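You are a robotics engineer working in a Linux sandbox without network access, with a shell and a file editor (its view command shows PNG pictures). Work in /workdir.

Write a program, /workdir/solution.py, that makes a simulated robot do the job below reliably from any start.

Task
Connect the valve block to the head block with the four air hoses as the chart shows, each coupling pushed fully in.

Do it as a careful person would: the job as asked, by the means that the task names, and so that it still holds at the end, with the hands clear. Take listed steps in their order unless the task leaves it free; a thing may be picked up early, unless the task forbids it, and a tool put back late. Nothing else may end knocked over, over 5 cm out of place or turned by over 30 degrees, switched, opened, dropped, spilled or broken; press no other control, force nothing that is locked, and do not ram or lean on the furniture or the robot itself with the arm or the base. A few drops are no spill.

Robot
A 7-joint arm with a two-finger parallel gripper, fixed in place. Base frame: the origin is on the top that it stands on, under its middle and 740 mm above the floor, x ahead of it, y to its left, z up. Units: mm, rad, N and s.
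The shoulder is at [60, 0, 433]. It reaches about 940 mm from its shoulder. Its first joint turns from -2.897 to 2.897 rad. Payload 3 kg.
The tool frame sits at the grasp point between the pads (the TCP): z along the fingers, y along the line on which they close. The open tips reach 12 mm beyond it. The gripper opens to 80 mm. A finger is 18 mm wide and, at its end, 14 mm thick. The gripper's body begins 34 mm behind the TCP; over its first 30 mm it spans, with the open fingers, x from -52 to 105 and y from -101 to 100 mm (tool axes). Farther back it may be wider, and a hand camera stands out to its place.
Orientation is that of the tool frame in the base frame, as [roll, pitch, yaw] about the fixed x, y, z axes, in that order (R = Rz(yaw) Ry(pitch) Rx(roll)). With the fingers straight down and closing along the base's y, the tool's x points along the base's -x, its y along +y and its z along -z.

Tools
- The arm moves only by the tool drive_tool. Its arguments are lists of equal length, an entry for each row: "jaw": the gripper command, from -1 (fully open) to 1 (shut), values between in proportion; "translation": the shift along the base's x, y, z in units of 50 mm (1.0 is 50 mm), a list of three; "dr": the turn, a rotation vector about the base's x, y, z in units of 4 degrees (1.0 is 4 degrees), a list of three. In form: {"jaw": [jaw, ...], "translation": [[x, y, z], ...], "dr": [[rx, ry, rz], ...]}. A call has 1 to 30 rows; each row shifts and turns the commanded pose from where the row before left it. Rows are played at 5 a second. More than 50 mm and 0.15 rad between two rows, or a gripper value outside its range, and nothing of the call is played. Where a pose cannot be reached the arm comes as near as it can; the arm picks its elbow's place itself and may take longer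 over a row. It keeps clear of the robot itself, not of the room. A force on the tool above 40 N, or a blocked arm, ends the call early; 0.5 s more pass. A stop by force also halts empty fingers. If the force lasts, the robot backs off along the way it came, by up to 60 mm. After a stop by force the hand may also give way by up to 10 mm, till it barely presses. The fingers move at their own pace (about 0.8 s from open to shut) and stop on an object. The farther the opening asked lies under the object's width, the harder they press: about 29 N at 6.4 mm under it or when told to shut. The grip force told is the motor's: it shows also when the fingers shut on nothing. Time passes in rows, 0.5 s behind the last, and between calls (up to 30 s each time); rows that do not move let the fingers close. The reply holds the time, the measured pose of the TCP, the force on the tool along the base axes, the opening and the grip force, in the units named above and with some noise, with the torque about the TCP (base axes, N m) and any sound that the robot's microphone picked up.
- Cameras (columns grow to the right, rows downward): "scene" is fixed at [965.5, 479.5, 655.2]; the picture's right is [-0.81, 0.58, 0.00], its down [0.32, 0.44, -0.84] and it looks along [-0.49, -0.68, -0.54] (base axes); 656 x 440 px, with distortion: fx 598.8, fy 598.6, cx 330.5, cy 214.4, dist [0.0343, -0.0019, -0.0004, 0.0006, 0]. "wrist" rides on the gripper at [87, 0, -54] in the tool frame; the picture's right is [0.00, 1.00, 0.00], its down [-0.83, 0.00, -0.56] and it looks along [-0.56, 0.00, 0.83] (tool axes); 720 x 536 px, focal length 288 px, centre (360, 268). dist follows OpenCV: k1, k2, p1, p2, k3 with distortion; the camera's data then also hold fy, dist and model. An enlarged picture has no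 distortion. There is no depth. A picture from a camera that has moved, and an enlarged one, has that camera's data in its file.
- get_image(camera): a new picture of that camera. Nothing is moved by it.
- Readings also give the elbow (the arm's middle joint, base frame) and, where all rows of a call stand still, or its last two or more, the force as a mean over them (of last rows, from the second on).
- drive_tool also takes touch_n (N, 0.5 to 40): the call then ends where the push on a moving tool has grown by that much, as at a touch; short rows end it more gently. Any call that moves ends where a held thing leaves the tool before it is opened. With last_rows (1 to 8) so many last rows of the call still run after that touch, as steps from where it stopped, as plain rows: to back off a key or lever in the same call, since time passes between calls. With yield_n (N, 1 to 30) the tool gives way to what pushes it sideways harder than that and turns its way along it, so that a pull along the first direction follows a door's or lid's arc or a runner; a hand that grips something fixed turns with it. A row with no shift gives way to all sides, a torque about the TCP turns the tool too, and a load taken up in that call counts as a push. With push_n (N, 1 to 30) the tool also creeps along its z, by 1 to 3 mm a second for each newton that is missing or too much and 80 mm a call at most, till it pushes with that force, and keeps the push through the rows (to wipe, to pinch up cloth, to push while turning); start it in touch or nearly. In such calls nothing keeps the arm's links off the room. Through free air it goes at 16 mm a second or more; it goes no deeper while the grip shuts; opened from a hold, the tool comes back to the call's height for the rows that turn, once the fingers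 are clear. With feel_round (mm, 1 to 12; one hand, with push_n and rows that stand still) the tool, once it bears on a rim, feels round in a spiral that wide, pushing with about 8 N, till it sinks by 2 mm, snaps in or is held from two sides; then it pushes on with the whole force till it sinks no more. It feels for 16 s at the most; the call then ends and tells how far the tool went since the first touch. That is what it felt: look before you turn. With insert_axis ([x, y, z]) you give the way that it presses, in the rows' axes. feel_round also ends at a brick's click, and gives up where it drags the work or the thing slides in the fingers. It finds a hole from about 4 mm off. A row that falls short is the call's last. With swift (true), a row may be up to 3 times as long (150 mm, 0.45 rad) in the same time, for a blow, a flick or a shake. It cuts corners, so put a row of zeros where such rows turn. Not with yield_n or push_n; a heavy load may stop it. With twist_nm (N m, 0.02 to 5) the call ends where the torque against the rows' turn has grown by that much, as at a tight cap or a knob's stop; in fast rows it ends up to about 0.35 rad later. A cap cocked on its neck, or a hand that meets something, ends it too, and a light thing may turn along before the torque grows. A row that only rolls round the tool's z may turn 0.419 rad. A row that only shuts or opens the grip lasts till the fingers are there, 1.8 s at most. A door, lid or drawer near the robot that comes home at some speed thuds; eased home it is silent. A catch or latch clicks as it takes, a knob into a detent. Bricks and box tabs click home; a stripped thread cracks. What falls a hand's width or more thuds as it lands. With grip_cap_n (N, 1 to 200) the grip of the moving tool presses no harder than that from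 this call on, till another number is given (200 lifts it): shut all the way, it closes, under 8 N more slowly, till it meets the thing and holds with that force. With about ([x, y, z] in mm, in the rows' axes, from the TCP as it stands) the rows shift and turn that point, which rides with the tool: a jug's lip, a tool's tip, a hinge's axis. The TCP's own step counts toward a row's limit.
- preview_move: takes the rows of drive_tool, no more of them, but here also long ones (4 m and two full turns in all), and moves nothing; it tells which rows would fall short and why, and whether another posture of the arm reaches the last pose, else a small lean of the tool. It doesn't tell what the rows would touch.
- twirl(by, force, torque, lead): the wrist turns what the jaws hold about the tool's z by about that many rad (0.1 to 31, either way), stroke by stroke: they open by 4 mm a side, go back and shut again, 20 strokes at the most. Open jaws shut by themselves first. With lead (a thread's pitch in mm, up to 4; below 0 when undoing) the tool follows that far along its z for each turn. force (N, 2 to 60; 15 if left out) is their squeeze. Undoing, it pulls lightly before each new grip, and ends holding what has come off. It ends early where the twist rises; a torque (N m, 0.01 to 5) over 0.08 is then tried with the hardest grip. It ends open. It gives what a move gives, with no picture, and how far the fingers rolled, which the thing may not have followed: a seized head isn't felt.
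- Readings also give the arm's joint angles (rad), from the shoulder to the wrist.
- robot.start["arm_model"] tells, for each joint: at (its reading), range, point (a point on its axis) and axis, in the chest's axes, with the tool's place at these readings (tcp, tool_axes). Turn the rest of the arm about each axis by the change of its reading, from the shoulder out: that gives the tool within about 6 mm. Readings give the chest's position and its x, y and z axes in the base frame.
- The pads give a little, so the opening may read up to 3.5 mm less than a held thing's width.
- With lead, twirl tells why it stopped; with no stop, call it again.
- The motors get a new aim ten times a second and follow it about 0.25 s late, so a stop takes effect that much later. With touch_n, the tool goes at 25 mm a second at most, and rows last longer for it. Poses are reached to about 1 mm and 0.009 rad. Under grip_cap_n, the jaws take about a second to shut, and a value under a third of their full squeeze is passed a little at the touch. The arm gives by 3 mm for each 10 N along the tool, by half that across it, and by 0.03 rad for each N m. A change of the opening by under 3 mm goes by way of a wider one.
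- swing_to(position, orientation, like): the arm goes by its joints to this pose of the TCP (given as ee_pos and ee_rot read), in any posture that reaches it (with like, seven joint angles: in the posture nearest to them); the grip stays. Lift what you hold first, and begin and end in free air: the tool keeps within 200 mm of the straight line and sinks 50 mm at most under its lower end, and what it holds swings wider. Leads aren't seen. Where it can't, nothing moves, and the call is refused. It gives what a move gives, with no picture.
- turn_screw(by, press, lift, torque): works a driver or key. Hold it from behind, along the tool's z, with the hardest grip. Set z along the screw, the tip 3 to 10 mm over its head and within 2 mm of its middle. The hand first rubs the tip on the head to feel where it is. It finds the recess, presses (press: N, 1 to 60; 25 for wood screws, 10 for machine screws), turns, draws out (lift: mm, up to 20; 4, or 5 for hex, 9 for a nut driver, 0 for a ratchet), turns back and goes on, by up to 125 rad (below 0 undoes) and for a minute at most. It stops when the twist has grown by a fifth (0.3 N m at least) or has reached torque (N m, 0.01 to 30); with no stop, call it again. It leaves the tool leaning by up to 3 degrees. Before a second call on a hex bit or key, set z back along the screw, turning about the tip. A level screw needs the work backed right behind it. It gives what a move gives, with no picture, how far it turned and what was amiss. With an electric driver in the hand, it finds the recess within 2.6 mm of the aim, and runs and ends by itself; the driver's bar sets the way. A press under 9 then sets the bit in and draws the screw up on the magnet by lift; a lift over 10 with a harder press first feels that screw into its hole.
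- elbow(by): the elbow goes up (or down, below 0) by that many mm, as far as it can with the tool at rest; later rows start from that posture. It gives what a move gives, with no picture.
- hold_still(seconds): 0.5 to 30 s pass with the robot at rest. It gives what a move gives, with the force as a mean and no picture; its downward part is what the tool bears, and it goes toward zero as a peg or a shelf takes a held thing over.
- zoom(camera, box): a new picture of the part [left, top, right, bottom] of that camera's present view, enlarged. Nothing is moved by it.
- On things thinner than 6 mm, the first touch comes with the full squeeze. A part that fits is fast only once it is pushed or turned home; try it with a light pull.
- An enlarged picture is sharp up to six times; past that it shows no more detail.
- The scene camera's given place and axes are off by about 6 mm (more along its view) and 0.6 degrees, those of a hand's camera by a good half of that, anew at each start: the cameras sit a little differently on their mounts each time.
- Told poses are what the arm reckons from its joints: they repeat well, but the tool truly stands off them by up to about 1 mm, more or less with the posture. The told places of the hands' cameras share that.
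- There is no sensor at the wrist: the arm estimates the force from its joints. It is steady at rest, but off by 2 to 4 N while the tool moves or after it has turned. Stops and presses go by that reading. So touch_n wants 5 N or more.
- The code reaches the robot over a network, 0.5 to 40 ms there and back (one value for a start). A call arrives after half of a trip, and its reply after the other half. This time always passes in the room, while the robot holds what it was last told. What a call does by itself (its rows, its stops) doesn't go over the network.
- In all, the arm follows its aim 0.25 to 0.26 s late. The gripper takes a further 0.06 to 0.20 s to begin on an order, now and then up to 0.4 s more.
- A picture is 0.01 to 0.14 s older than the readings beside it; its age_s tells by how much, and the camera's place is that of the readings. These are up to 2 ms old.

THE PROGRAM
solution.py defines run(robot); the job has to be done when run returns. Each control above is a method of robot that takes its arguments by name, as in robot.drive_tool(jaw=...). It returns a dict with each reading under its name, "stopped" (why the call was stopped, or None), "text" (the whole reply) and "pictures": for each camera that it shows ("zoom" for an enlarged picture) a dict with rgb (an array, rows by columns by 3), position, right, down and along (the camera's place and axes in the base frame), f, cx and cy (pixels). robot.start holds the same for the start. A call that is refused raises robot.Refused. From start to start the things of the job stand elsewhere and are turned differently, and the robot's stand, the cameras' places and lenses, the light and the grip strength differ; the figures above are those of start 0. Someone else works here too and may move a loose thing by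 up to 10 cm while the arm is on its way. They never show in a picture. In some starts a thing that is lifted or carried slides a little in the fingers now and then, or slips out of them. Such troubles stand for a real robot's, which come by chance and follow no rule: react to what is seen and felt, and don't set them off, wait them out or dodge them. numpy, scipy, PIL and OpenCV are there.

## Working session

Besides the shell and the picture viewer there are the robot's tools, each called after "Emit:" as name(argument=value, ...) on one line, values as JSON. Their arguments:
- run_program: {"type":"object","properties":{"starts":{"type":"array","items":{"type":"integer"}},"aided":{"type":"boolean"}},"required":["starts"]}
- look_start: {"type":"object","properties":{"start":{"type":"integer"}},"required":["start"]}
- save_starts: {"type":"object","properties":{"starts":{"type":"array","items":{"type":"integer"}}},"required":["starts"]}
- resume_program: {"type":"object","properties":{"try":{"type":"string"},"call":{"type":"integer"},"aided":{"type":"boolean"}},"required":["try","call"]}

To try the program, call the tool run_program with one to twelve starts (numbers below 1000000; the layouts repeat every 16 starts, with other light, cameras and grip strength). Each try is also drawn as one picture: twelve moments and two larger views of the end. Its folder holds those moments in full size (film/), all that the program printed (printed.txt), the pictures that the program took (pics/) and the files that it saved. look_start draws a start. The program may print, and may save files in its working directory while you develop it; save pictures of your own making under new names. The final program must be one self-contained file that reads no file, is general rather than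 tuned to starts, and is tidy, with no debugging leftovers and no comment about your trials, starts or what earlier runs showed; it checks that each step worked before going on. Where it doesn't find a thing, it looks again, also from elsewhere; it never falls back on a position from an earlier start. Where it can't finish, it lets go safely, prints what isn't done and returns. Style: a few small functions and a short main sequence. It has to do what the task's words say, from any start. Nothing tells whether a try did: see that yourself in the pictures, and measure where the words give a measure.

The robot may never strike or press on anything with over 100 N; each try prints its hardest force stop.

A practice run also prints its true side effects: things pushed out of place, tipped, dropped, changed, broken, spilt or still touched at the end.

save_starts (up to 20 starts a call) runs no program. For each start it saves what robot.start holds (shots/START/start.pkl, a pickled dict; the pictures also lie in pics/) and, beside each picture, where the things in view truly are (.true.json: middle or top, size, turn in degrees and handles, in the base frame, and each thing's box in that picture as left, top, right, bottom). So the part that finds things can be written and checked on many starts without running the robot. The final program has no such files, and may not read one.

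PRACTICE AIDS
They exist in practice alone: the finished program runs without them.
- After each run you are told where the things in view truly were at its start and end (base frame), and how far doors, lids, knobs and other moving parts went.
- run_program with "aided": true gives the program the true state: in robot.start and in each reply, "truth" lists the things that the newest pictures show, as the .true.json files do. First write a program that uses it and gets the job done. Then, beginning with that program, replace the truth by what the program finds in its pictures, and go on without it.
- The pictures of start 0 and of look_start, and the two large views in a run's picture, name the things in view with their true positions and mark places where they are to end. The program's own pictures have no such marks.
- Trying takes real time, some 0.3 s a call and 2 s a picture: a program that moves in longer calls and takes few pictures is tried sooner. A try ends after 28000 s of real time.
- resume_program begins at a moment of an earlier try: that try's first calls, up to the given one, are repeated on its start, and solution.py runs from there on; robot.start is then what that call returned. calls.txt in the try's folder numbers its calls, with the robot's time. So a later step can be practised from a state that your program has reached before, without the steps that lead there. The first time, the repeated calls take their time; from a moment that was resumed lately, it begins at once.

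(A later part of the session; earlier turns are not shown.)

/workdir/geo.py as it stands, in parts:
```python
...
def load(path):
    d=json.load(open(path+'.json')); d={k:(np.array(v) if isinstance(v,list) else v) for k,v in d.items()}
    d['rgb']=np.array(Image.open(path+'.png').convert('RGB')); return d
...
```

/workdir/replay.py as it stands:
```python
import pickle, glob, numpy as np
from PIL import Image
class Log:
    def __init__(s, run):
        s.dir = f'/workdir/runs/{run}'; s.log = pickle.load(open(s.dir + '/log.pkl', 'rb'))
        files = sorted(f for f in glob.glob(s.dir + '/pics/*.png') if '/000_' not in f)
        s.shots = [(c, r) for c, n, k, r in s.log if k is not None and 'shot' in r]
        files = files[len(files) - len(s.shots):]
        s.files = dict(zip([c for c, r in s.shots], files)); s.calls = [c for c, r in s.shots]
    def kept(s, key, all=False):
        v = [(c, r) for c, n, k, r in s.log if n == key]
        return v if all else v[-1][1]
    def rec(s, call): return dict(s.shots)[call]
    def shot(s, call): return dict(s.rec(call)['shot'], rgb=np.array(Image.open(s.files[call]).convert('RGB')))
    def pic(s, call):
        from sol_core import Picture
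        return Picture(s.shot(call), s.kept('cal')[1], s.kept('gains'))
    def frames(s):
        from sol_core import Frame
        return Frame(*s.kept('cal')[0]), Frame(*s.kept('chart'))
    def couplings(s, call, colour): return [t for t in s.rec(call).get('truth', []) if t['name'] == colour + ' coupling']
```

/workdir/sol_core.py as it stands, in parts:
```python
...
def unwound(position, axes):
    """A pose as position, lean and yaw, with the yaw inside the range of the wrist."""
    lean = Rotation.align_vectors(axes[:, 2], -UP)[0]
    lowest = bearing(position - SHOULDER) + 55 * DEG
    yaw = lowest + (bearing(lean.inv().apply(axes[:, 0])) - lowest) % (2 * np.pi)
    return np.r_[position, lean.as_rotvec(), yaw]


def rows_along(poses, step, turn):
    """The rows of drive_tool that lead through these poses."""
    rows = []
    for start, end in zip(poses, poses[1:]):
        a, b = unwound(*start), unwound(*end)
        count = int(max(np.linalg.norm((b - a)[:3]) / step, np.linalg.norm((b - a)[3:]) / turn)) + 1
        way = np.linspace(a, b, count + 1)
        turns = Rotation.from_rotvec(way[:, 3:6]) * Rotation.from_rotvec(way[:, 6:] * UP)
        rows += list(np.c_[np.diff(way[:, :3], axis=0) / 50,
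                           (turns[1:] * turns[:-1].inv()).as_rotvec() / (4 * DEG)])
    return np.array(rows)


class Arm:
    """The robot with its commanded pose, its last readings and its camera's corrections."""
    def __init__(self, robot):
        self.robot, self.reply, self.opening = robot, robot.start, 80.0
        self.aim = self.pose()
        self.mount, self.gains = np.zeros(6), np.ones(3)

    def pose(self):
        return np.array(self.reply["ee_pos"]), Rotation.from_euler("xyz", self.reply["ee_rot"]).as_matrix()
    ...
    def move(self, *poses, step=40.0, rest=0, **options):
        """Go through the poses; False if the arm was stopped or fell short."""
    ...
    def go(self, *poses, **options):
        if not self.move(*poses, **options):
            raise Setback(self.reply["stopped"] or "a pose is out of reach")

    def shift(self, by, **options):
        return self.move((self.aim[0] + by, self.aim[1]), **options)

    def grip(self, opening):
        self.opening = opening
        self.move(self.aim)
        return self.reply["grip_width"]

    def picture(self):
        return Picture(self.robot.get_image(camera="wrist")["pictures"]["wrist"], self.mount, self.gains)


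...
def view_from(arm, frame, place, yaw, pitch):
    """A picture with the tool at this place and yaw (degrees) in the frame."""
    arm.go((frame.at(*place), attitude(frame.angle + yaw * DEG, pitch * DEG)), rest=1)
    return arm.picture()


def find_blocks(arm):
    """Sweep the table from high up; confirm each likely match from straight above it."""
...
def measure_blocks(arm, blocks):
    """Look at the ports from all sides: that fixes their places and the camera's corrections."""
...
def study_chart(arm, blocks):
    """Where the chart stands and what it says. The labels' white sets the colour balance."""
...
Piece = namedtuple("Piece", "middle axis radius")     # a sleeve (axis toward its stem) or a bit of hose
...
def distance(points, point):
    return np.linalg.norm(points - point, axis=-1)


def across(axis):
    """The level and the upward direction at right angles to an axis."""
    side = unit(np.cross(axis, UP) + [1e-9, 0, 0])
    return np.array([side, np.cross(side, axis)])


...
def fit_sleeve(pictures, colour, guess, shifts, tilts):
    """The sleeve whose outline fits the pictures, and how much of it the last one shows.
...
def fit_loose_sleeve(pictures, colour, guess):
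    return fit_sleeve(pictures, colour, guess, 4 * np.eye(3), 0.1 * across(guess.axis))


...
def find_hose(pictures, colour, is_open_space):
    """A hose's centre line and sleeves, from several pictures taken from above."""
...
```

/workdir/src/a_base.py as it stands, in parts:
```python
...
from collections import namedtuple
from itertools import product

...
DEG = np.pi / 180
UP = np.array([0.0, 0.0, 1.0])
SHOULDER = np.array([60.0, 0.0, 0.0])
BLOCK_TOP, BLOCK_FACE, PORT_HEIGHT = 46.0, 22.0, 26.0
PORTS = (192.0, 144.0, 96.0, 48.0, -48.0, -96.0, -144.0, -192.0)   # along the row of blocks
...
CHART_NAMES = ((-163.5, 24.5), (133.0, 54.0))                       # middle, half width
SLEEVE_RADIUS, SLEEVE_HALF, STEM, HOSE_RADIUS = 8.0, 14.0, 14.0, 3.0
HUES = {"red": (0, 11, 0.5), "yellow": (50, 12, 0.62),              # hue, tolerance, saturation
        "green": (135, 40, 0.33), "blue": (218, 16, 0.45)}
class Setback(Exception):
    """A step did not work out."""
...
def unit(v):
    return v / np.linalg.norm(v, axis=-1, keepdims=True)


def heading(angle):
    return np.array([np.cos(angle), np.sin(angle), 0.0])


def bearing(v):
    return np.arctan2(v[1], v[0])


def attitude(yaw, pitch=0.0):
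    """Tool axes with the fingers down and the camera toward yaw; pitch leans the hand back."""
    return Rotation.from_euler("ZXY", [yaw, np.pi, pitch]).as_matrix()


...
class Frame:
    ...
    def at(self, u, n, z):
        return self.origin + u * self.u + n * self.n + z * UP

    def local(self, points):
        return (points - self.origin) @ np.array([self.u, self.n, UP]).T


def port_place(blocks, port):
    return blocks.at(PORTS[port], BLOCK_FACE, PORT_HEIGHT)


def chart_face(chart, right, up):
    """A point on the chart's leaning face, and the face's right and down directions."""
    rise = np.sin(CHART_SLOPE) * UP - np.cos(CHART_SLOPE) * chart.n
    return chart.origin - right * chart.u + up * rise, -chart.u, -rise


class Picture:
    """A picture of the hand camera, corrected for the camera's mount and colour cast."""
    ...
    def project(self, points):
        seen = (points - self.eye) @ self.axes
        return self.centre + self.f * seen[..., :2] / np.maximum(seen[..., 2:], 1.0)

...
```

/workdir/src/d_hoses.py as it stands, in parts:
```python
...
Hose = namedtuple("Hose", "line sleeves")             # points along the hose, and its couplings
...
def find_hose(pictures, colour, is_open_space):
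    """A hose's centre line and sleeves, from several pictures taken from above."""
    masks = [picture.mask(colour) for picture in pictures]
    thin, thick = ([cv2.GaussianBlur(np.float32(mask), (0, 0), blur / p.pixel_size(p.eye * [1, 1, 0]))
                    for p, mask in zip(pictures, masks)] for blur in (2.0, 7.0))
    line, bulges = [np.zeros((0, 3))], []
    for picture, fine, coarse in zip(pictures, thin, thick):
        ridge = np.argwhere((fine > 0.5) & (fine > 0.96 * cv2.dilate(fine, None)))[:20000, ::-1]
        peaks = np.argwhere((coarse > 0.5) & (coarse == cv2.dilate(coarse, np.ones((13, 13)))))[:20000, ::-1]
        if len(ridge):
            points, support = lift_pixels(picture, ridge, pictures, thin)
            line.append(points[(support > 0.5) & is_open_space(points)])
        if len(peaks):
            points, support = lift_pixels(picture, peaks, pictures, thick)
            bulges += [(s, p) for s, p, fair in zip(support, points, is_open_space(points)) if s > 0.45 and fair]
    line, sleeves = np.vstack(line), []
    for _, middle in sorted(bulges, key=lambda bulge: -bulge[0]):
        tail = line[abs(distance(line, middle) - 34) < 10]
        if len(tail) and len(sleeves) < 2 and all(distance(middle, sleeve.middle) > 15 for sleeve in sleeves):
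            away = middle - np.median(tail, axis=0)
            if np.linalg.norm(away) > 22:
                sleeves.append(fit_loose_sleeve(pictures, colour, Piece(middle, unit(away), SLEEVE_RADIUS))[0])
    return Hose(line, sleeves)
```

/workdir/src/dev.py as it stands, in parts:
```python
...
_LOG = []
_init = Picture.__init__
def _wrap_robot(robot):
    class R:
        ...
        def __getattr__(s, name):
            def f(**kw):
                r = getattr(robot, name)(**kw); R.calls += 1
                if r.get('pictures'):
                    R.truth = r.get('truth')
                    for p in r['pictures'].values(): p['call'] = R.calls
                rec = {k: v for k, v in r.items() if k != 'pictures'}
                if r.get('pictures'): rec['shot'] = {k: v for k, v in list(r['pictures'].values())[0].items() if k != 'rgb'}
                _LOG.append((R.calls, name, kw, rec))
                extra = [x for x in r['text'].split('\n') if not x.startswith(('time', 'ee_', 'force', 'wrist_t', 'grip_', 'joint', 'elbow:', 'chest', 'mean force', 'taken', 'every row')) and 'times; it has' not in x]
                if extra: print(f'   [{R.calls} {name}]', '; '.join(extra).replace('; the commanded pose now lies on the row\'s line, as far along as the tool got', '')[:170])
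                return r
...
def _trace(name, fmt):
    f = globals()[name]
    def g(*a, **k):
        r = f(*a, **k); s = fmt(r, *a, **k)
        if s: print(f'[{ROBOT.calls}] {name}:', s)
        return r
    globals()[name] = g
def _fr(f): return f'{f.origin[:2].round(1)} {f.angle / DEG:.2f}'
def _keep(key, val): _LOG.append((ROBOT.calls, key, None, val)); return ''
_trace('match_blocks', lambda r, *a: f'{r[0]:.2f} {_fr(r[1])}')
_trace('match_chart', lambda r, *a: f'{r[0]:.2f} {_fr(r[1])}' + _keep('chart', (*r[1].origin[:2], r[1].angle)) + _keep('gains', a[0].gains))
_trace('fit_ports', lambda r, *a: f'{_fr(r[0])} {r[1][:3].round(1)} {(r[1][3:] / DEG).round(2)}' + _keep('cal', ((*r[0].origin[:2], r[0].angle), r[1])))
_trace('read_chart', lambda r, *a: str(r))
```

```bash
cd /workdir && python3 - <<'E'
import re
a=open('src/a_base.py').read()
a=a.replace("SLEEVE_RADIUS, SLEEVE_HALF, STEM, HOSE_RADIUS = 8.0, 14.0, 14.0, 3.0","SLEEVE_RADIUS, SLEEVE_HALF, STEM, HOSE_RADIUS = 8.0, 13.0, 14.0, 3.0\nCARRY_HEIGHT, STAND_OFF = 90.0, 28.0")
open('src/a_base.py','w').write(a)
b=open('src/b_arm.py').read()
b=b.replace('''        self.mount, self.gains = np.zeros(6), np.ones(3)
''','''        self.mount, self.gains = np.zeros(6), np.ones(3)
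        self.home = self.aim
''')
b=b.replace('''    def shift(self, by, **options):''','''    def travel(self, *poses, **options):
        """Go to the first pose in a bow that keeps off the robot, then through the others."""
        start, end = unwound(*self.aim), unwound(*poses[0])
        halfway = (start + end) / 2
        halfway[2] = max(start[2], end[2])
        self.go((outward(halfway[:3]), turns_of(halfway[None])[0].as_matrix()), *poses, **options)

    def shift(self, by, **options):''')
b=b.replace('''def rows_along(''','''def turns_of(way):
    return Rotation.from_rotvec(way[:, 3:6]) * Rotation.from_rotvec(way[:, 6:] * UP)


def outward(position):
    """The position, moved away from the robot if the upright hand needs that."""
    radial = (position - SHOULDER) * [1, 1, 0]
    return position + unit(radial) * max(0, 300 - np.linalg.norm(radial))


def backed(pose, by):
    """The pose drawn back along the fingers."""
    return pose[0] - by * pose[1][:, 2], pose[1]


def rows_along(''')
b=b.replace("turns = Rotation.from_rotvec(way[:, 3:6]) * Rotation.from_rotvec(way[:, 6:] * UP)","turns = turns_of(way)")
b=b.rstrip()+'''

    def close_up(self, point):
        """An enlarged picture of the hand camera round a point."""
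        position, axes = self.pose()
        at_home = self.home[0] + self.home[1] @ axes.T @ (point - position)
        first = Picture(self.robot.start["pictures"]["wrist"], self.mount, self.gains)
        half = np.array([86, 64])
        middle = np.clip(first.project(at_home), half, 2 * first.centre - half)
        box = np.r_[middle - half, middle + half].astype(int).tolist()
        return Picture(self.robot.zoom(camera="wrist", box=box)["pictures"]["zoom"], self.mount, self.gains)


'''
open('src/b_arm.py','w').write(b)
c=open('src/c_survey.py').read()
c=c.replace("arm.go((frame.at(*place), attitude(frame.angle + yaw * DEG, pitch * DEG)), rest=1)","arm.go((outward(frame.at(*place)), attitude(frame.angle + yaw * DEG, pitch * DEG)), rest=1)")
open('src/c_survey.py','w').write(c)
E
cat > src/e_plan.py <<'E'
# ---------------------------------------------------------------- room for the hand

def box_gap(points, low, high):
    """Distance of each point from a box; below zero inside it."""
    outside = np.maximum(np.subtract(low, points), np.subtract(points, high))
    return np.linalg.norm(np.maximum(outside, 0), axis=-1) + np.minimum(outside.max(axis=-1), 0)


def hand_boxes(opening):
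    """Fingers, gripper body, wrist and camera as boxes in the tool frame."""
    half = opening / 2
    parts = [(-9, 9, half + 14, -7, 12), (-10, 10, half + 21, -18, -7), (-10, 10, half + 26, -34, -18),
             (-18, 18, 92, -45, -34), (-22, 22, 101, -108, -45), (-52, -22, 17, -84, -46),
             (76, 112, 13, -83, -50), (22, 100, 13, -108, -75), (-50, 50, 50, -190, -108)]
    return [((back, -side, top), (front, side, bottom)) for back, front, side, top, bottom in parts]


@lru_cache
def hand_points(opening):
    """Points on the hand's surface, in the tool frame."""
    shells = []
    for low, high in hand_boxes(opening):
        grid = np.array(list(product(*[np.linspace(a, b, int((b - a) / 9) + 2) for a, b in zip(low, high)])))
        shells.append(grid[box_gap(grid, low, high) > -0.1])
    return np.vstack(shells)


class Scene:
    """The blocks, the chart and the hoses, as these pictures from above show them."""

    def __init__(self, blocks, chart, pictures):
        self.blocks, self.chart, self.pictures = blocks, chart, pictures
        self.hoses = {colour: find_hose(pictures, colour, self.is_open_space) for colour in HUES}

    def is_open_space(self, points):
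        u, n, _ = self.chart.local(points).T
        return ((abs(u) > 215) | (n > -5)) & (distance(points, self.blocks.origin) < 650)

    def hard_gap(self, pose, opening):
        """The room that the hand has toward the table, the blocks, the chart and the robot's plate."""
        points = pose[0] + hand_points(opening) @ pose[1].T
        foot, right, down = chart_face(self.chart, 0, 0)
        on_chart = (points - foot) @ np.array([right, -down, np.cross(down, right)]).T
        on_blocks = self.blocks.local(points)
        return min(points[:, 2].min() + 1.5,
                   box_gap(on_blocks, (-220, -BLOCK_FACE, 0), (220, BLOCK_FACE, BLOCK_TOP - 1.5)).min(),
                   box_gap(on_blocks, (-240, -BLOCK_FACE, 0), (240, BLOCK_FACE, 36)).min(),
                   box_gap(on_chart, (-210, 0, -200), (210, 300, 0)).min() - 8,
                   box_gap(points, (-200, -130, 70), (150, 130, 100)).min() - 3,
                   np.hypot(*points[points[:, 2] < 100, :2].T).min(initial=500) - 120)

    def hose_gap(self, pose, opening, colour, piece):
        """The room that the hand has toward the hoses, leaving out the piece that it is to take."""
        gaps = [np.inf]
        for name, hose in self.hoses.items():
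            cores = [sleeve.middle + s * sleeve.axis for sleeve in hose.sleeves for s in range(-18, 23, 4)]
            for points, radius in ((hose.line[::3], HOSE_RADIUS), (np.reshape(cores, (-1, 3)), SLEEVE_RADIUS)):
                reach = distance(points, piece.middle)
                points = (points[(reach < 160) & ((reach > 70) | (name != colour))] - pose[0]) @ pose[1]
                gaps += [box_gap(points, *box).min(initial=500) - radius for box in hand_boxes(opening)]
        return min(gaps)


Grasp = namedtuple("Grasp", "pose opening held")      # held: the piece in the tool frame


def in_tool(piece, pose):
    return Piece((piece.middle - pose[0]) @ pose[1] * [1, 0, 1], unit(piece.axis @ pose[1] * [1, 0, 1]), piece.radius)


def in_room(held, pose):
    return Piece(pose[0] + pose[1] @ held.middle, pose[1] @ held.axis, held.radius)


def free_grasps(scene, colour, piece):
    """The ways to take a piece between the fingers that leave the hand room, plainest first."""
    choices = product((0, 180), (0, -18, 18), (0, 10, 20, 30, -10), (5, 11), (3, 6.3, 9.3))
    for flip, skew, pitch, back, above in sorted(choices, key=lambda c: c[0] / 4 + 2 * abs(c[1]) + abs(c[2]) + c[3] + 2 * c[4]):
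        axes = attitude(bearing(piece.axis) + (flip + skew) * DEG, pitch * DEG)
        position = piece.middle - back * piece.axis + above * across(piece.axis)[1]
        position[2] = max(position[2], 12 * np.cos(pitch * DEG) + 9 * abs(np.sin(pitch * DEG)) + piece.radius / 4)
        grasp = Grasp((position, axes), 26 + abs(skew) / 3, in_tool(piece, (position, axes)))
        if position[2] - piece.middle[2] < 10.2 and scene.hard_gap(grasp.pose, grasp.opening) > 2 \
                and scene.hard_gap(backed(grasp.pose, 30), grasp.opening) > 2 \
                and scene.hose_gap(grasp.pose, grasp.opening, colour, piece) > 1:
            yield grasp


def seated_pose(blocks, port, held, lean):
    """The tool's pose with the held coupling fully in the port, the hand leaning away from the robot."""
    up = np.cos(lean) * UP + np.sin(lean) * blocks.u
    held_up = -across(held.axis)[1]
    axes = Rotation.align_vectors([-blocks.n, up], [held.axis, held_up])[0].as_matrix()
    return port_place(blocks, port) + SLEEVE_HALF * blocks.n - axes @ held.middle, axes


def way_in(blocks, seated):
    """The poses over the port, in front of it and in it."""
    front = (seated[0] + STAND_OFF * blocks.n, seated[1])
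    return backed(front, (front[0][2] - CARRY_HEIGHT) / front[1][2, 2]), front, seated


def least_lean(arm, blocks, port, held, start=0.0):
    """The smallest lean with which the arm can plug this port."""
    lean = start
    while lean < 46 * DEG:
        if arm.reaches(*way_in(blocks, seated_pose(blocks, port, held, lean))):
            return lean
        lean += (6 if lean < 29 * DEG else 1) * DEG
    raise Setback("the port is out of reach")


def grasp_for_port(arm, scene, colour, sleeve, port, lean):
    """A grasp that also suits the port and brings the hose round without a twist, if there is one."""
    def suits(grasp):
        seated = seated_pose(scene.blocks, port, grasp.held, lean)
        turn = (unwound(*grasp.pose)[6] - unwound(*seated)[6]) * np.sign(PORTS[port])
        return turn > -120 * DEG and scene.hard_gap(seated, 26) > 2

    return first_in_reach(arm, filter(suits, free_grasps(scene, colour, sleeve)))


def first_in_reach(arm, grasps):
    tried = []
    for grasp in grasps:
        if not any(np.allclose(grasp.pose[1], axes) for axes in tried):
            if arm.reaches(backed(grasp.pose, 55), grasp.pose):
                return grasp
            tried.append(grasp.pose[1])
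    return None


def handles(hose, sleeve):
    """Bits of the hose to move it by, nearest to the sleeve first."""
    reach = distance(hose.line, sleeve.middle)
    for step in range(45, 420, 20):
        ring = hose.line[abs(reach - step) < 4]
        near = hose.line[distance(hose.line, ring[len(ring) // 2]) < 14] if len(ring) else []
        if len(near) > 12:
            middle = np.median(near, axis=0)
            if all(distance(middle, other.middle) > 38 for other in hose.sleeves):
                axis = np.linalg.svd((near - middle) * [1, 1, 0], full_matrices=False)[2][0]
                yield Piece(middle, axis * np.sign(axis @ (sleeve.middle - middle)), HOSE_RADIUS)


def clearing_move(arm, scene, colour, sleeve):
    """A grasp on the hose and the shortest shift that bring a hemmed-in coupling into the open."""
    def is_open(shift):
        laid = Piece((sleeve.middle + shift) * [1, 1, 0] + SLEEVE_RADIUS * UP, heading(bearing(sleeve.axis)), SLEEVE_RADIUS)
        pose = (laid.middle + 6.3 * UP, attitude(bearing(laid.axis)))
        u, n, _ = scene.blocks.local(laid.middle)
        return (abs(u) < 340 and n < 150 and 290 < distance(laid.middle, SHOULDER) < 720
                and all(scene.hard_gap((pose[0] + 15 * heading(a), pose[1]), 26) > 2 for a in range(6))
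                and scene.hose_gap(pose, 56, colour, laid) > 1)

    shifts = sorted((np.array([x, y, 0.0]) for x, y in product(range(-200, 201, 20), repeat=2)), key=np.linalg.norm)
    shifts = list(islice((shift for shift in shifts[5:] if is_open(shift)), 12))
    for handle in handles(scene.hoses[colour], sleeve):
        grasp = first_in_reach(arm, free_grasps(scene, colour, handle))
        for shift in shifts if grasp else []:
            if scene.hard_gap((grasp.pose[0] + shift, grasp.pose[1]), grasp.opening) > 2:
                return grasp, shift
    raise Setback(f"there is no room to take the {colour} hose")


E
cat > src/f_act.py <<'E'
# ---------------------------------------------------------------- the steps of the job

def look_over(arm, blocks, chart, turn):
    """The scene from three places high above the table; they differ from turn to turn."""
    places = np.array([(-50, 90, 330), (170, 110, 330), (60, -40, 330)]) + 25 * heading(2.4 * turn)
    pictures = [view_from(arm, blocks, place, 270, 34) for place in places]
    arm.raise_elbow()
    return Scene(blocks, chart, pictures)


def loose_sleeves(scene, colour):
    """The couplings of this colour that are in no port, from the head block's end on."""
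    seats = np.array([port_place(scene.blocks, port) + SLEEVE_HALF * scene.blocks.n for port in range(len(PORTS))])
    loose = [sleeve for sleeve in scene.hoses[colour].sleeves
             if distance(seats, sleeve.middle).min() > 8 or sleeve.axis @ scene.blocks.n > -0.9]
    return sorted(loose, key=lambda sleeve: sleeve.middle @ scene.blocks.u)


def hover_over(arm, grasp):
    arm.opening = grasp.opening
    hover = backed(grasp.pose, 55)
    arm.travel((outward(backed(grasp.pose, 110)[0]), hover[1]), hover, rest=1)


def take(arm, grasp):
    """Go down on a piece from over it, shut the fingers and lift it."""
    if not arm.move(grasp.pose, step=6, touch_n=12) and distance(arm.aim[0], grasp.pose[0]) > 3:
        raise Setback("the hand met something on its way down")
    width = 2 * grasp.held.radius
    if not width - 4 < arm.grip(0 if grasp.held.radius > HOSE_RADIUS else 2) < width + 1.5:
        raise Setback("the fingers did not get hold")
    arm.go(backed(grasp.pose, 55), step=15)


def pick_up(arm, scene, colour, sleeve, grasp):
    """Check the coupling's place in a close-up, and take it."""
    hover_over(arm, grasp)
    seen, shown = fit_loose_sleeve([*scene.pictures, arm.close_up(sleeve.middle)], colour, sleeve)
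    if shown < 0.7 or distance(seen.middle, sleeve.middle) > 7:
        raise Setback(f"the {colour} coupling is not where it was")
    position = grasp.pose[0] + seen.middle - sleeve.middle
    position[2] = max(position[2], grasp.pose[0][2] + SLEEVE_RADIUS - sleeve.middle[2])
    take(arm, grasp._replace(pose=(position, grasp.pose[1])))


def measure_hold(arm, colour, held):
    """Where the coupling sits in the fingers."""
    pose = arm.pose()
    guess = in_room(held, pose)
    tilt = 0.1 * np.cross(guess.axis, pose[1][:, 1])
    seen, shown = fit_sleeve([arm.close_up(guess.middle)], colour, guess, 4 * pose[1].T[::2], tilt[None])
    if shown < 0.5 or arm.reply["grip_width"] < 12:
        raise Setback(f"the {colour} coupling has slipped")
    return in_tool(seen, pose)


def plug_in(arm, blocks, colour, held, port, lean):
    """Bring the held coupling before the port, push it in and try it with a light pull."""
    over, front, _ = way_in(blocks, seated_pose(blocks, port, held, lean))
    arm.travel(over, step=25)
    arm.go(front, step=15, rest=1)
    held = measure_hold(arm, colour, held)
    position, axes = seated_pose(blocks, port, held, lean)
    arm.go((position + (STEM + 2) * blocks.n, axes), step=6, rest=1)
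    arm.move(arm.aim, rest=2, push_n=18, feel_round=4, insert_axis=(-blocks.n).tolist())
    snapped = "snap" in arm.reply["text"]
    arm.aim = arm.pose()
    home = arm.aim
    arm.shift(5 * blocks.n, step=2, rest=2)
    gave = (arm.pose()[0] - position) @ blocks.n
    arm.move(home)
    if not snapped or gave > 3:
        raise Setback(f"the {colour} coupling did not latch")


def let_go(arm):
    arm.grip(28)
    arm.go(backed(arm.aim, 60), step=20)


def lay_down(arm):
    """Lower what the fingers hold till it is borne, open them and draw back."""
    if arm.opening < 10 and arm.reply["grip_width"] > 3:
        arm.shift((16 - arm.aim[0][2]) * UP, step=6, touch_n=8)
    let_go(arm)


def connect(arm, scene, colour, port, lean):
    """Plug a loose coupling into the port; False if it first had to be moved into the open."""
    loose = loose_sleeves(scene, colour)
    if not loose:
        raise Setback(f"no loose {colour} coupling is in sight")
    sleeve = loose[0]
    grasp = grasp_for_port(arm, scene, colour, sleeve, port, lean)
    if not grasp:
        grasp, shift = clearing_move(arm, scene, colour, sleeve)
        hover_over(arm, grasp)
        take(arm, grasp)
        arm.shift(shift, step=15)
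        lay_down(arm)
        return False
    pick_up(arm, scene, colour, sleeve, grasp)
    plug_in(arm, scene.blocks, colour, grasp.held, port, lean)
    let_go(arm)
    return True


def is_covered(scene, colour, others):
    """Whether one of the other hoses lies over this one."""
    line = scene.hoses[colour].line
    for other in (scene.hoses[name].line for name in others if name != colour):
        gap, nearest = cKDTree(line[:, :2]).query(other[:, :2])
        close = gap < 15
        if close.sum() > 10 and np.median(other[close, 2] - line[nearest[close], 2]) > 2.5:
            return True
    return False


def next_port(scene, todo, leans):
    """Finish a begun hose; else take the port where the hand leans over its neighbours, else the uppermost, foremost hose."""
    colours = list(todo.values())

    def urgency(port):
        colour = todo[port]
        return (colours.count(colour) == 1, max(leans[port], 20 * DEG), not is_covered(scene, colour, colours),
                np.sum(scene.blocks.local(scene.hoses[colour].line)[:, 1]) / (len(scene.hoses[colour].line) + 1), port)

    return max(todo, key=urgency)


def run(robot):
    arm = Arm(robot)
    try:
        blocks = measure_blocks(arm, find_blocks(arm))
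        chart, plan = study_chart(arm, blocks)
        todo = {port: colour for colour, ports in plan.items() for port in ports}
        leans = {port: least_lean(arm, blocks, port, Piece(np.array([9, 0, 7.5]), np.array([1.0, 0, 0]), SLEEVE_RADIUS)) for port in todo}
    except Setback as setback:
        print("No hose is connected:", setback)
        return
    for turn in range(MAX_TURNS):
        try:
            scene = look_over(arm, blocks, chart, turn)
            if not todo:
                break
            port = next_port(scene, todo, leans)
            if connect(arm, scene, todo[port], port, leans[port]):
                del todo[port]
        except Setback as setback:
            print("Trying again:", setback)
            if STOP_AT_SETBACK: return
            lay_down(arm)
    print("Not done:", todo)
E
python3 - <<'E'
a=open('/workdir/src/a_base.py').read()
a=a.replace("from itertools import product","from functools import lru_cache\nfrom itertools import islice, product")
open('/workdir/src/a_base.py','w').write(a)
b=open('/workdir/src/b_arm.py').read()
b=b.replace('''    def picture(self):''','''    def raise_elbow(self):
        """Undo the elbow's sideways drift."""
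        if abs(self.reply["joint angles"][2]) > 0.15:
            self.reply = self.robot.elbow(by=150)

    def picture(self):''')
open('/workdir/src/b_arm.py','w').write(b)
d=open('/workdir/src/dev.py').read()
d=d.replace("_trace('match_blocks', lambda r, *a: f'{r[0]:.2f} {_fr(r[1])}')\n","").replace("_trace('read_chart', lambda r, *a: str(r))\n","")
d=d.replace("lambda r, *a: f'{r[0]:.2f} {_fr(r[1])}' + _keep('chart'","lambda r, *a: _keep('chart'")
d=d.replace("if extra: print(","if extra and name != 'preview_move': _say(")
d=d.replace("if s: print(","if s: _say(")
d=d.replace("_init = Picture.__init__\n","""def _say(*a):
    with open('dev.txt', 'a') as f: _print(*a, file=f)
_print = print
def print(*a):
    _say(f'[{ROBOT.calls}] PRINT', *a); _print(f'[{ROBOT.calls}]', *a)
""")
d+='''
def _pc(b, s): return f'{b.local(s.middle).round().astype(int)} h{(bearing(s.axis) - b.angle) / DEG % 360:.0f} p{np.arcsin(s.axis[2]) / DEG:.0f}'
def _held(h): return f'{h.middle[::2].round(1)} {np.arctan2(h.axis[2], h.axis[0]) / DEG:.1f}'
def _truth_held(arm, colour):
    if not ROBOT.truth: return ''
    p, R = arm.pose()
    t = min((t for t in ROBOT.truth if t['name'] == colour + ' coupling'), key=lambda t: distance(p, t['centre']))
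    return f" truth {((t['centre'] - p) @ R).round(1)} tilt {t['tilt']}"
_trace('look_over', lambda r, arm, b, *a: ' | '.join(c[0] + ' ' + ', '.join(_pc(b, s) for s in h.sleeves) for c, h in r.hoses.items()) + _keep('scene', [p.shot['call'] for p in r.pictures]))
_trace('least_lean', lambda r, arm, b, port, *a: r and f'{port} {r / DEG:.0f}')
_trace('grasp_for_port', lambda r, arm, sc, c, s, port, lean: f'{c} {port} ' + (f'{_held(r.held)} open {r.opening}' if r else 'none'))
_trace('clearing_move', lambda r, arm, sc, *a: f'{sc.blocks.local(r[0].pose[0]).round()} by {r[1]}')
_trace('measure_hold', lambda r, arm, c, h: _held(r) + _truth_held(arm, c) + _keep('hold', (c, tuple(h), tuple(r), arm.pose())))
'''
open('/workdir/src/dev.py','w').write(d)
E
cat > build.sh <<'E'
#!/bin/bash
# build.sh [extra run part]
cd /workdir
cat src/a_base.py src/b_arm.py src/c_survey.py src/d_hoses.py src/e_plan.py src/f_act.py > sol_core.py
cat sol_core.py $1 src/dev.py > solution.py
python3 -c "import solution"
E
chmod +x build.sh; printf '\nMAX_TURNS=4\nSTOP_AT_SETBACK=True\n' > src/x_opts.py; ./build.sh src/x_opts.py
cat > t_plan.py <<'E'
from sol_core import *
from replay import Log
import time
class A:
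    def reaches(s,*p): return all(235<np.hypot(*(q[0]-SHOULDER)[:2])<780 for q in p[-1:])
for st in (4,6,7,9,11,14,15):
    L=Log(f'008_start{st}'); b,c=L.frames(); ps=[L.pic(k) for k in L.calls[-3:]]
    sc=Scene(b,c,ps); out=[]
    t=time.time()
    for col in HUES:
        for s,port in zip(loose_sleeves(sc,col),(5,1)):
            g=grasp_for_port(A(),sc,col,s,port,0)
            if g: out.append(f"{col[0]}{port}:{g.held.middle[::2].round()}{np.arctan2(g.held.axis[2],g.held.axis[0])/DEG:.0f},{g.opening:.0f}")
            else:
                try:
                    g,sh=clearing_move(A(),sc,col,s); out.append(f"{col[0]}{port}:SHIFT{b.local(s.middle).round()}{b.local(g.pose[0]).round()}{sh}")
                except Setback as e: out.append(str(e))
    print(st,round(time.time()-t,1),[c for c in HUES if is_covered(sc,c,HUES)],' '.join(out))
E
python3 t_plan.py
```

```text
4 3.2 ['red', 'yellow'] r5:SHIFT[-238. -106.    8.][-187. -103.   13.][ -80. -140.    0.] r1:[5. 8.]2,26 y5:SHIFT[-168.  -59.    8.][245. -45.  13.][ 40. 140.   0.] y1:[4. 9.]8,32 g5:[ 2. 10.]17,26 g1:[6. 5.]-11,26 b5:[9. 9.]14,32 b1:[5. 8.]3,26
6 13.3 ['yellow'] r5:[5. 9.]2,26 r1:[5. 5.]7,26 there is no room to take the yellow hose there is no room to take the yellow hose there is no room to take the green hose g1:[5. 6.]-1,26 b5:[5. 5.]4,26 b1:SHIFT[ 180. -217.    9.][-224. -137.   13.][100. 200.   0.]
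7 2.2 ['red'] r5:[5. 4.]4,26 r1:[5. 7.]4,26 y5:[5. 4.]5,26 y1:[5. 6.]3,26 g5:[5. 4.]7,26 g1:SHIFT[161. -41.   8.][114. -66.  13.][  0. -40.   0.] b5:[4. 4.]5,32 b1:SHIFT[ 270. -158.    8.][ 217. -165.   14.][20. 80.  0.]
9 9.6 ['red'] r5:SHIFT[-263. -107.    9.][-74. -90.  13.][100.  40.   0.] r1:[5. 7.]1,26 y5:SHIFT[-162.   61.   10.][132.  66.  13.][ 0. 80.  0.] y1:[5. 8.]1,26 there is no room to take the green hose g1:[5. 5.]-2,26 there is no room to take the blue hose b1:[6. 7.]-11,26
11 3.1 [] r5:SHIFT[-184.  -87.    7.][-137.  -81.   13.][  0. -80.   0.] r1:[5. 8.]1,26 y5:SHIFT[-202.   75.    8.][-150.   71.   13.][80. 20.  0.] y1:[5. 7.]6,26 g5:SHIFT[-103. -228.    8.][ 184. -162.   13.][-100.   60.    0.] g1:[5. 8.]2,26 b5:[5. 5.]-1,26 b1:[ 1. 10.]24,26
14 12.7 ['yellow'] there is no room to take the red hose there is no room to take the red hose y5:SHIFT[-172.  -56.   11.][-125.  -65.   13.][120. -40.   0.] y1:[5. 8.]7,26 g5:[5. 4.]5,26 g1:[5. 6.]5,26 b5:[5. 6.]7,26 there is no room to take the blue hose
15 6.3 ['red', 'blue'] r5:SHIFT[-244. -115.   11.][-174. -111.   14.][200. 200.   0.] r1:[5. 7.]1,26 y5:SHIFT[-290.  -39.    9.][ 97. -66.  13.][200. 140.   0.] y1:[5. 6.]4,26 g5:SHIFT[-320.  -96.    8.][-111. -119.   13.][160. 120.   0.] g1:SHIFT[  76. -218.    9.][  31. -180.   17.][-40.  40.   0.] b5:[6. 9.]-8,26 b1:[5. 6.]2,32
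```

```bash
cd /workdir && cat > t_plan2.py <<'E'
from sol_core import *
from replay import Log
for st in (4,6,7,9,11,14,15):
    L=Log(f'008_start{st}'); b,c=L.frames(); ps=[L.pic(k) for k in L.calls[-3:]]
    sc=Scene(b,c,ps); out=[]
    for col in HUES:
        for s,port in zip(loose_sleeves(sc,col),(5,1)):
            p=s.middle-5*s.axis; p[2]=max(14.3,p[2]+6); pose=(p,attitude(bearing(s.axis)))
            h,g,r=sc.hard_gap(pose,26),sc.hose_gap(pose,26,col,s),np.hypot(*(p-SHOULDER)[:2])
            if h<2 or g<1 or r<235: out.append(f"{col[0]}{port}:{p[:2].round()} r{r:.0f} hard{h:.0f} hose{g:.0f};")
    print(st,' '.join(out))
E
python3 t_plan2.py
```

```text
4 r5:[ 246. -142.] r234 hard0 hose-2; y5:[317. -95.] r274 hard-3 hose10; y1:[805. -79.] r750 hard4 hose-1; g5:[ 259. -181.] r269 hard5 hose-2; b5:[ 361. -213.] r369 hard-9 hose10;
6 r5:[ 222. -175.] r238 hard4 hose-1; y5:[ 338. -281.] r396 hard-35 hose18; g5:[ 303. -211.] r321 hard4 hose-11; b1:[ 655. -302.] r667 hard-55 hose2;
7 g1:[637. -80.] r582 hard-13 hose38; b5:[ 292. -248.] r340 hard-13 hose21; b1:[ 745. -195.] r712 hard4 hose-8;
9 r5:[258. -15.] r199 hard4 hose15; y5:[212. 175.] r232 hard-16 hose54; g5:[193.  13.] r134 hard-34 hose30; b5:[455.  42.] r398 hard-21 hose37; b1:[753. 253.] r738 hard-1 hose53;
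11 r5:[ 301. -174.] r298 hard4 hose-6; y5:[283. -13.] r224 hard4 hose52; g5:[ 382. -315.] r451 hard-37 hose38; b1:[ 661. -282.] r664 hard4 hose-2;
14 r5:[ 201. -127.] r189 hard-16 hose43; r1:[ 716. -190.] r683 hard5 hose-3; y5:[ 312. -144.] r290 hard-5 hose-9; b1:[ 664. -288.] r669 hard-39 hose26;
15 r5:[278.  -7.] r218 hard6 hose-5; y5:[192.  13.] r133 hard-17 hose20; g5:[212. -49.] r160 hard-16 hose21; g1:[569. 142.] r528 hard-29 hose-6; b5:[329. -91.] r284 hard-6 hose23; b1:[642. 241.] r630 hard-11 hose32;
```

```bash
cd /workdir && python3 - <<'E'
d=open('src/d_hoses.py').read()
d=d.replace('''    return Hose(line, sleeves)
''','''    for sleeve in sleeves:
        line = line[distance(line, sleeve.middle) > 24]
    return Hose(line[cKDTree(line).query_ball_point(line, 4, return_length=True) > 4], sleeves)
''')
open('src/d_hoses.py','w').write(d)
f=open('src/f_act.py').read()
old=f[f.index('def pick_up'):f.index('def measure_hold')]
f=f.replace(old,'''def look_closely(arm, scene, colour, sleeve):
    """The coupling's exact place, from a close-up with the hand over it."""
    seen, shown = fit_loose_sleeve([*scene.pictures, arm.close_up(sleeve.middle)], colour, sleeve)
    if shown < 0.7 or distance(seen.middle, sleeve.middle) > 7:
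        raise Setback(f"the {colour} coupling is not where it was")
    return seen


''')
f=f.replace('''    if not grasp:
        grasp, shift''','''    if grasp:
        hover_over(arm, grasp)
        sleeve = look_closely(arm, scene, colour, sleeve)
        grasp = grasp_for_port(arm, scene, colour, sleeve, port, lean)
    if not grasp:
        grasp, shift''')
f=f.replace("    pick_up(arm, scene, colour, sleeve, grasp)\n","    take(arm, grasp)\n")
f=f.replace('''        hover_over(arm, grasp)
        take(arm, grasp)''','''        take(arm, grasp)''')
f=f.replace('''    """Go down on a piece from over it, shut the fingers and lift it."""
''','''    """Go down on a piece, shut the fingers and lift it."""
    hover_over(arm, grasp)
''')
f=f.replace('''    arm.travel((outward(backed(grasp.pose, 110)[0]), hover[1]), hover, rest=1)
''','''    if distance(arm.aim[0], hover[0]) > 30 or np.trace(arm.aim[1].T @ hover[1]) < 2.8:
        arm.travel((outward(backed(grasp.pose, 110)[0]), hover[1]))
    arm.go(hover, step=25, rest=1)
''')
open('src/f_act.py','w').write(f)
d=open('src/dev.py').read()
d+='''
def _truth_err(s, colour):
    if not ROBOT.truth: return ''
    t = min((t for t in ROBOT.truth if t['name'] == colour + ' coupling'), key=lambda t: distance(s.middle, t['centre']))
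    return f" err {(s.middle + s.axis - t['centre']).round(1)} {(bearing(s.axis) / DEG - t['yaw']) % 180 - 90:.0f} tilt {t['tilt']}"
_trace('look_closely', lambda r, arm, sc, c, s: _pc(sc.blocks, r) + _truth_err(r, c))
'''
open('src/dev.py','w').write(d)
E
printf '\nMAX_TURNS=4\nSTOP_AT_SETBACK=True\n' > src/x_opts.py; ./build.sh src/x_opts.py; python3 t_plan2.py
```

```text
4 r5:[ 246. -142.] r234 hard0 hose4; y5:[317. -95.] r274 hard-3 hose11; y1:[805. -79.] r750 hard4 hose-1; b5:[ 361. -213.] r369 hard-9 hose10;
6 y5:[ 338. -281.] r396 hard-35 hose18; g5:[ 303. -211.] r321 hard4 hose-11; b1:[ 655. -302.] r667 hard-55 hose2;
7 g1:[637. -80.] r582 hard-13 hose38; b5:[ 292. -248.] r340 hard-13 hose32; b1:[ 745. -195.] r712 hard4 hose-8;
9 r5:[258. -15.] r199 hard4 hose15; y5:[212. 175.] r232 hard-16 hose54; g5:[193.  13.] r134 hard-34 hose30; b5:[455.  42.] r398 hard-21 hose37; b1:[753. 253.] r738 hard-1 hose53;
11 r5:[ 301. -174.] r298 hard4 hose-6; y5:[283. -13.] r224 hard4 hose53; g5:[ 382. -315.] r451 hard-37 hose40; b1:[ 661. -282.] r664 hard4 hose-2;
14 r5:[ 201. -127.] r189 hard-16 hose43; r1:[ 716. -190.] r683 hard5 hose-3; y5:[ 312. -144.] r290 hard-5 hose-9; b1:[ 664. -288.] r669 hard-39 hose26;
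15 r5:[278.  -7.] r218 hard6 hose3; y5:[192.  13.] r133 hard-17 hose22; g5:[212. -49.] r160 hard-16 hose22; g1:[569. 142.] r528 hard-29 hose-6; b5:[329. -91.] r284 hard-6 hose30; b1:[642. 241.] r630 hard-11 hose38;
```

Emit:
run_program(starts=[0,7,11], aided=true)

```text
start 0: the program ran to its end; ended at 63 s after 48 calls; force stops 0; side effects: yellow hose b is still touched; picture: runs/009_start0/film.png
truly, at the start (base frame, mm): red hose middle [468.0, -189.0, 4.0]; red coupling middle [736.0, -179.0, 8.0], turned 92.0 degrees; red coupling middle [199.0, -196.0, 8.0], turned 92.0 degrees; blue hose middle [540.0, -284.0, 4.0]; blue coupling middle [774.0, -296.0, 8.0], turned 87.0 degrees; blue coupling middle [307.0, -269.0, 8.0], turned 87.0 degrees; yellow hose middle [435.0, -147.0, 4.0]; yellow coupling middle [684.0, -139.0, 8.0], turned 92.0 degrees; yellow coupling middle [186.0, -155.0, 8.0], turned 92.0 degrees; green hose middle [418.0, -231.0, 4.0]; green coupling middle [632.0, -229.0, 8.0], turned 90.0 degrees; green coupling middle [204.0, -229.0, 8.0], turned 90.0 degrees
truly, at the end (base frame, mm): red hose middle [468.0, -189.0, 4.0]; red coupling middle [736.0, -179.0, 8.0], turned 92.0 degrees; red coupling middle [199.0, -196.0, 8.0], turned 92.0 degrees; blue hose middle [540.0, -284.0, 4.0]; blue coupling middle [774.0, -296.0, 8.0], turned 87.0 degrees; blue coupling middle [307.0, -269.0, 8.0], turned 87.0 degrees; yellow hose middle [442.0, -126.0, 34.0]; yellow coupling middle [686.0, -140.0, 8.0], turned 86.0 degrees; yellow coupling middle [204.0, -152.0, 62.0], turned 109.0 degrees; green hose middle [418.0, -231.0, 4.0]; green coupling middle [632.0, -229.0, 8.0], turned 90.0 degrees; green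 coupling middle [204.0, -229.0, 8.0], turned 90.0 degrees; hose chart middle [376.0, -461.0, 133.0], turned -172.0 degrees; pack of hose clips middle [35.0, -500.0, 20.0], turned 174.0 degrees; pack of ferrules middle [-75.0, -480.0, 20.0], turned 163.0 degrees
[48] Trying again: a pose is out of reach

start 7: the program ran to its end; ended at 62 s after 44 calls; force stops 1, the hardest at 62 N; side effects: yellow hose b is still touched; picture: runs/009_start7/film.png
truly, at the start (base frame, mm): red hose middle [551.0, -154.0, 4.0]; red coupling middle [819.0, -179.0, 8.0], turned 87.0 degrees; red coupling middle [283.0, -129.0, 8.0], turned 90.0 degrees; blue hose middle [518.0, -224.0, 4.0]; blue coupling middle [750.0, -195.0, 8.0], turned 97.0 degrees; blue coupling middle [285.0, -250.0, 8.0], turned 97.0 degrees; yellow hose middle [534.0, 32.0, 4.0]; yellow coupling middle [781.0, 1.0, 8.0], turned 83.0 degrees; yellow coupling middle [287.0, 62.0, 8.0], turned 83.0 degrees; green hose middle [444.0, -149.0, 6.0]; green coupling middle [642.0, -78.0, 8.0], turned 117.0 degrees; green coupling middle [233.0, -170.0, 8.0], turned 88.0 degrees; hose chart middle [524.0, -390.0, 133.0], turned -175.0 degrees
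truly, at the end (base frame, mm): red hose middle [551.0, -154.0, 4.0]; red coupling middle [819.0, -179.0, 8.0], turned 87.0 degrees; red coupling middle [283.0, -129.0, 8.0], turned 90.0 degrees; blue hose middle [518.0, -224.0, 4.0]; blue coupling middle [750.0, -195.0, 8.0], turned 97.0 degrees; blue coupling middle [285.0, -250.0, 8.0], turned 97.0 degrees; yellow hose middle [538.0, 28.0, 20.0]; yellow coupling middle [783.0, -3.0, 8.0], turned 85.0 degrees; yellow coupling middle [299.0, 65.0, 72.0], turned 72.0 degrees; green hose middle [444.0, -149.0, 6.0]; green coupling middle [233.0, -170.0, 8.0], turned 88.0 degrees
[44] Trying again: stopped in row 7: the force on the tool passed its limit at 62 N (the readings are from after the stop); the commanded pose is now the measured one

start 11: the program ran to its end; ended at 63 s after 45 calls; force stops 2, the hardest at 40 N; side effects: yellow hose b is still touched; picture: runs/009_start11/film.png
truly, at the start (base frame, mm): red hose middle [564.0, -156.0, 4.0]; red coupling middle [833.0, -132.0, 8.0], turned 97.0 degrees; red coupling middle [296.0, -174.0, 8.0], turned 96.0 degrees; blue hose middle [439.0, -232.0, 5.0]; blue coupling middle [667.0, -283.0, 8.0], turned 75.0 degrees; blue coupling middle [210.0, -180.0, 8.0], turned 75.0 degrees; yellow hose middle [526.0, -38.0, 4.0]; yellow coupling middle [773.0, -64.0, 8.0], turned 84.0 degrees; yellow coupling middle [278.0, -12.0, 8.0], turned 84.0 degrees; green hose middle [586.0, -269.0, 4.0]; green coupling middle [794.0, -219.0, 8.0], turned 102.0 degrees; green coupling middle [377.0, -316.0, 8.0], turned 103.0 degrees; hose chart middle [520.0, -457.0, 133.0], turned 177.0 degrees
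truly, at the end (base frame, mm): red hose middle [564.0, -156.0, 4.0]; red coupling middle [833.0, -132.0, 8.0], turned 97.0 degrees; red coupling middle [296.0, -174.0, 8.0], turned 96.0 degrees; blue hose middle [439.0, -232.0, 5.0]; blue coupling middle [667.0, -283.0, 8.0], turned 75.0 degrees; blue coupling middle [210.0, -180.0, 8.0], turned 75.0 degrees; yellow hose middle [535.0, -38.0, 18.0]; yellow coupling middle [781.0, -69.0, 8.0], turned 84.0 degrees; yellow coupling middle [294.0, -3.0, 64.0], turned 74.0 degrees; green hose middle [586.0, -269.0, 4.0]; green coupling middle [794.0, -219.0, 8.0], turned 102.0 degrees; green coupling middle [377.0, -316.0, 8.0], turned 103.0 degrees
[45] Trying again: stopped in row 7: the force on the tool passed its limit at 40 N (the readings are from after the stop); the commanded pose is now the measured one
```

```bash
cd /workdir && for s in 0 7 11; do cat runs/009_start$s/dev.txt; done; cat > calls.py <<'E'
import sys, pickle, numpy as np
from scipy.spatial.transform import Rotation as R
log=pickle.load(open(f'/workdir/runs/{sys.argv[1]}/log.pkl','rb'))
for c,n,k,r in log:
    if k is not None and int(sys.argv[2])<=c<=int(sys.argv[3]):
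        if n=='preview_move': print(c,n,r['text'][:200]); continue
        if 'ee_pos' not in r or n in('zoom','get_image'): print(c,n); continue
        e=R.from_euler('xyz',r['ee_rot']).as_matrix()@np.diag([1,-1,-1]); e=R.from_matrix(e).as_euler('ZXY',degrees=True).round()*[1,1,-1]
        print(c,n[:5],len(k.get('jaw',[])),{a:b for a,b in k.items() if a not in('jaw','translation','dr','insert_axis')} or '',r['time'],r['ee_pos'],e,'F',r.get('mean force',r['force']),'w',r['grip_width'],np.round(r['joint angles'],2) if len(sys.argv)>4 else '')
E
python3 calls.py 009_start7 33 44 j; python3 calls.py 009_start0 42 48 j
```

```text
[15] fit_ports: [430.2 -86.1] -0.10 [-0.7 -1.  -6.7] [0.04 0.32 0.63]
[28] least_lean: 7 18
   [37 elbow] out of reach, approached as far as the arm can: row 1
[37] look_over: r [306 -92   8] h2 p-3, [-229 -109   10] h181 p-1 | y [-244  -67    9] h181 p-6, [253 -52   8] h0 p-7 | g [-225 -142    8] h181 p-5, [ 201 -141    9] h3 p6 | b [-122 -182    9] h178 p-4, [ 344 -209    8] h355 p-6
[38] grasp_for_port: yellow 7 [10.6  5. ] 5.9 open 26.0
[42] look_closely: [-243  -68    9] h183 p-4 err [-0.1  1.2  1.2] 1 tilt 90
[43] grasp_for_port: yellow 7 [10.8  4.7] 3.8 open 26.0
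   [48 drive_tool] out of reach, approached as far as the arm can: row 5 (row 5: the arm would meet the robot's body; short by 4.0 mm and 0.122 rad)
[48] PRINT Trying again: a pose is out of reach
[15] fit_ports: [479.7 -36.1] -0.00 [ 1.   3.2 -2.1] [-0.14  0.04  0.3 ]
[33] look_over: r [-196  -93    7] h180 p-0, [ 339 -142    8] h356 p-4 | y [-194   99    7] h172 p-14, [301  37  10] h355 p-4 | g [-247 -133    7] h179 p-5, [161 -41   9] h27 p4 | b [-195 -214    7] h188 p-4, [ 269 -158    8] h6 p-1
[34] grasp_for_port: yellow 7 [4.1 6.6] 14.1 open 26.0
[38] look_closely: [-192   99    9] h173 p-9 err [-0.5  1.1  0.6] -0 tilt 90
[39] grasp_for_port: yellow 7 [4.5 5.2] 8.5 open 26.0
   [44 drive_tool] stops so far: 1, the hardest at 62 N; stopped in row 7: the force on the tool passed its limit at 62 N (the readings are from after the stop); the commanded pose is now t
[44] PRINT Trying again: stopped in row 7: the force on the tool passed its limit at 62 N (the readings are from after the stop); the commanded pose is now the measured one
[15] fit_ports: [480.3 -87.7] -0.02 [-1.6  1.5 -8. ] [-0.2  -0.28 -0.13]
   [34 elbow] out of reach, approached as far as the arm can: row 1
[34] look_over: r [-183  -87    9] h187 p-2, [352 -45   6] h6 p-4 | y [-202   75    9] h174 p-8, [293  23   7] h355 p-14 | g [-103 -229    7] h194 p-3, [ 312 -132    7] h11 p-2 | b [-269  -92    8] h167 p-5, [ 186 -196    8] h345 p-3
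[35] grasp_for_port: yellow 7 [4.5 4.6] 8.2 open 26.0
[39] look_closely: [-202   75    9] h175 p-9 err [-0.3 -0.5  1.3] 1 tilt 90
[40] grasp_for_port: yellow 7 [4.4 4.6] 9.4 open 26.0
   [43 drive_tool] stops so far: 1, the hardest at 40 N; stopped in row 1: the force on the tool passed its limit at 40 N (the readings are from after the stop); the commanded pose is now t
   [44 drive_tool] stops so far: 1, the hardest at 40 N
   [45 drive_tool] stops so far: 2, the hardest at 40 N; stopped in row 7: the force on the tool passed its limit at 40 N (the readings are from after the stop); the commanded pose is now t
[45] PRINT Trying again: stopped in row 7: the force on the tool passed its limit at 40 N (the readings are from after the stop); the commanded pose is now the measured one
33 get_image
34 preview_move every row is in reach
35 drive 30  46.9 [464.0, -3.1, 328.8] [ 37. -24. 163.] F [-1.6, -0.2, -2.3] w 26.0 [-0.5   0.91  0.06  2.13  1.31  2.63 -0.76]
36 drive 25  52.5 [348.9, 79.7, 122.2] [172.   0.   0.] F [0.6, -1.3, 0.7] w 26.0 [ 0.52  0.28  0.    2.86  1.07 -0.   -0.39]
37 drive 5  54.2 [289.2, 63.0, 67.0] [172.   0.   0.] F [0.4, 0.3, -0.5] w 26.0 [ 0.8   0.55 -0.2   2.7   2.27  0.13 -1.5 ]
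38 zoom
39 preview_move every row is in reach
40 drive 2  55.4 [291.0, 62.3, 66.9] [173.   0.   0.] F [0.3, 0.0, -0.1] w 26.0 [ 0.8   0.55 -0.2   2.69  2.26  0.13 -1.51]
41 drive 10 {'touch_n': 12} 58.2 [291.4, 62.8, 12.6] [173.   0.  -0.] F [-0.8, 0.7, 3.6] w 26.0 [ 0.88  0.77 -0.26  2.58  2.37  0.26 -1.57]
42 drive 1  59.1 [291.5, 62.8, 12.6] [173.   0.  -0.] F [0.37, 0.78, 1.35] w 14.6 [ 0.88  0.77 -0.26  2.58  2.37  0.26 -1.57]
43 drive 4  60.4 [291.5, 62.1, 67.9] [173.   0.   0.] F [-0.4, -0.5, -0.8] w 14.6 [ 0.8   0.54 -0.2   2.7   2.25  0.13 -1.51]
44 drive 30  62.2 [303.8, 61.2, 74.2] [161. -34.  11.] F [-1.7, -8.6, -0.1] w 14.6 [ 0.38  0.46 -0.29  2.79  1.76  0.76 -1.42]
42 zoom
43 preview_move every row is in reach
44 drive 2  56.7 [195.8, -152.4, 66.2] [-177.    0.   -0.] F [-1.6, -2.2, -2.4] w 25.6 [ 1.29 -0.61 -2.64  2.83 -2.25  0.36  0.8 ]
45 drive 10 {'touch_n': 12} 59.4 [195.8, -152.3, 12.3] [-177.    0.   -0.] F [1.3, 1.2, 4.2] w 25.6 [ 1.24 -0.87 -2.66  2.72 -2.36  0.52  0.8 ]
46 drive 1  60.5 [195.7, -152.1, 12.3] [-177.    0.   -0.] F [1.2, 1.82, 4.93] w 14.6 [ 1.24 -0.87 -2.67  2.72 -2.36  0.52  0.8 ]
47 drive 4  61.8 [196.2, -152.4, 66.6] [-177.    0.   -0.] F [-0.4, 1.0, 0.7] w 14.6 [ 1.22 -0.63 -2.59  2.83 -2.22  0.4   0.75]
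48 drive 30  63.3 [211.7, -149.3, 69.1] [-160.    3.  -20.] F [4.1, 2.0, 0.2] w 14.6 [ 0.92 -0.83 -2.56  2.75 -2.68  0.22  0.57]
```

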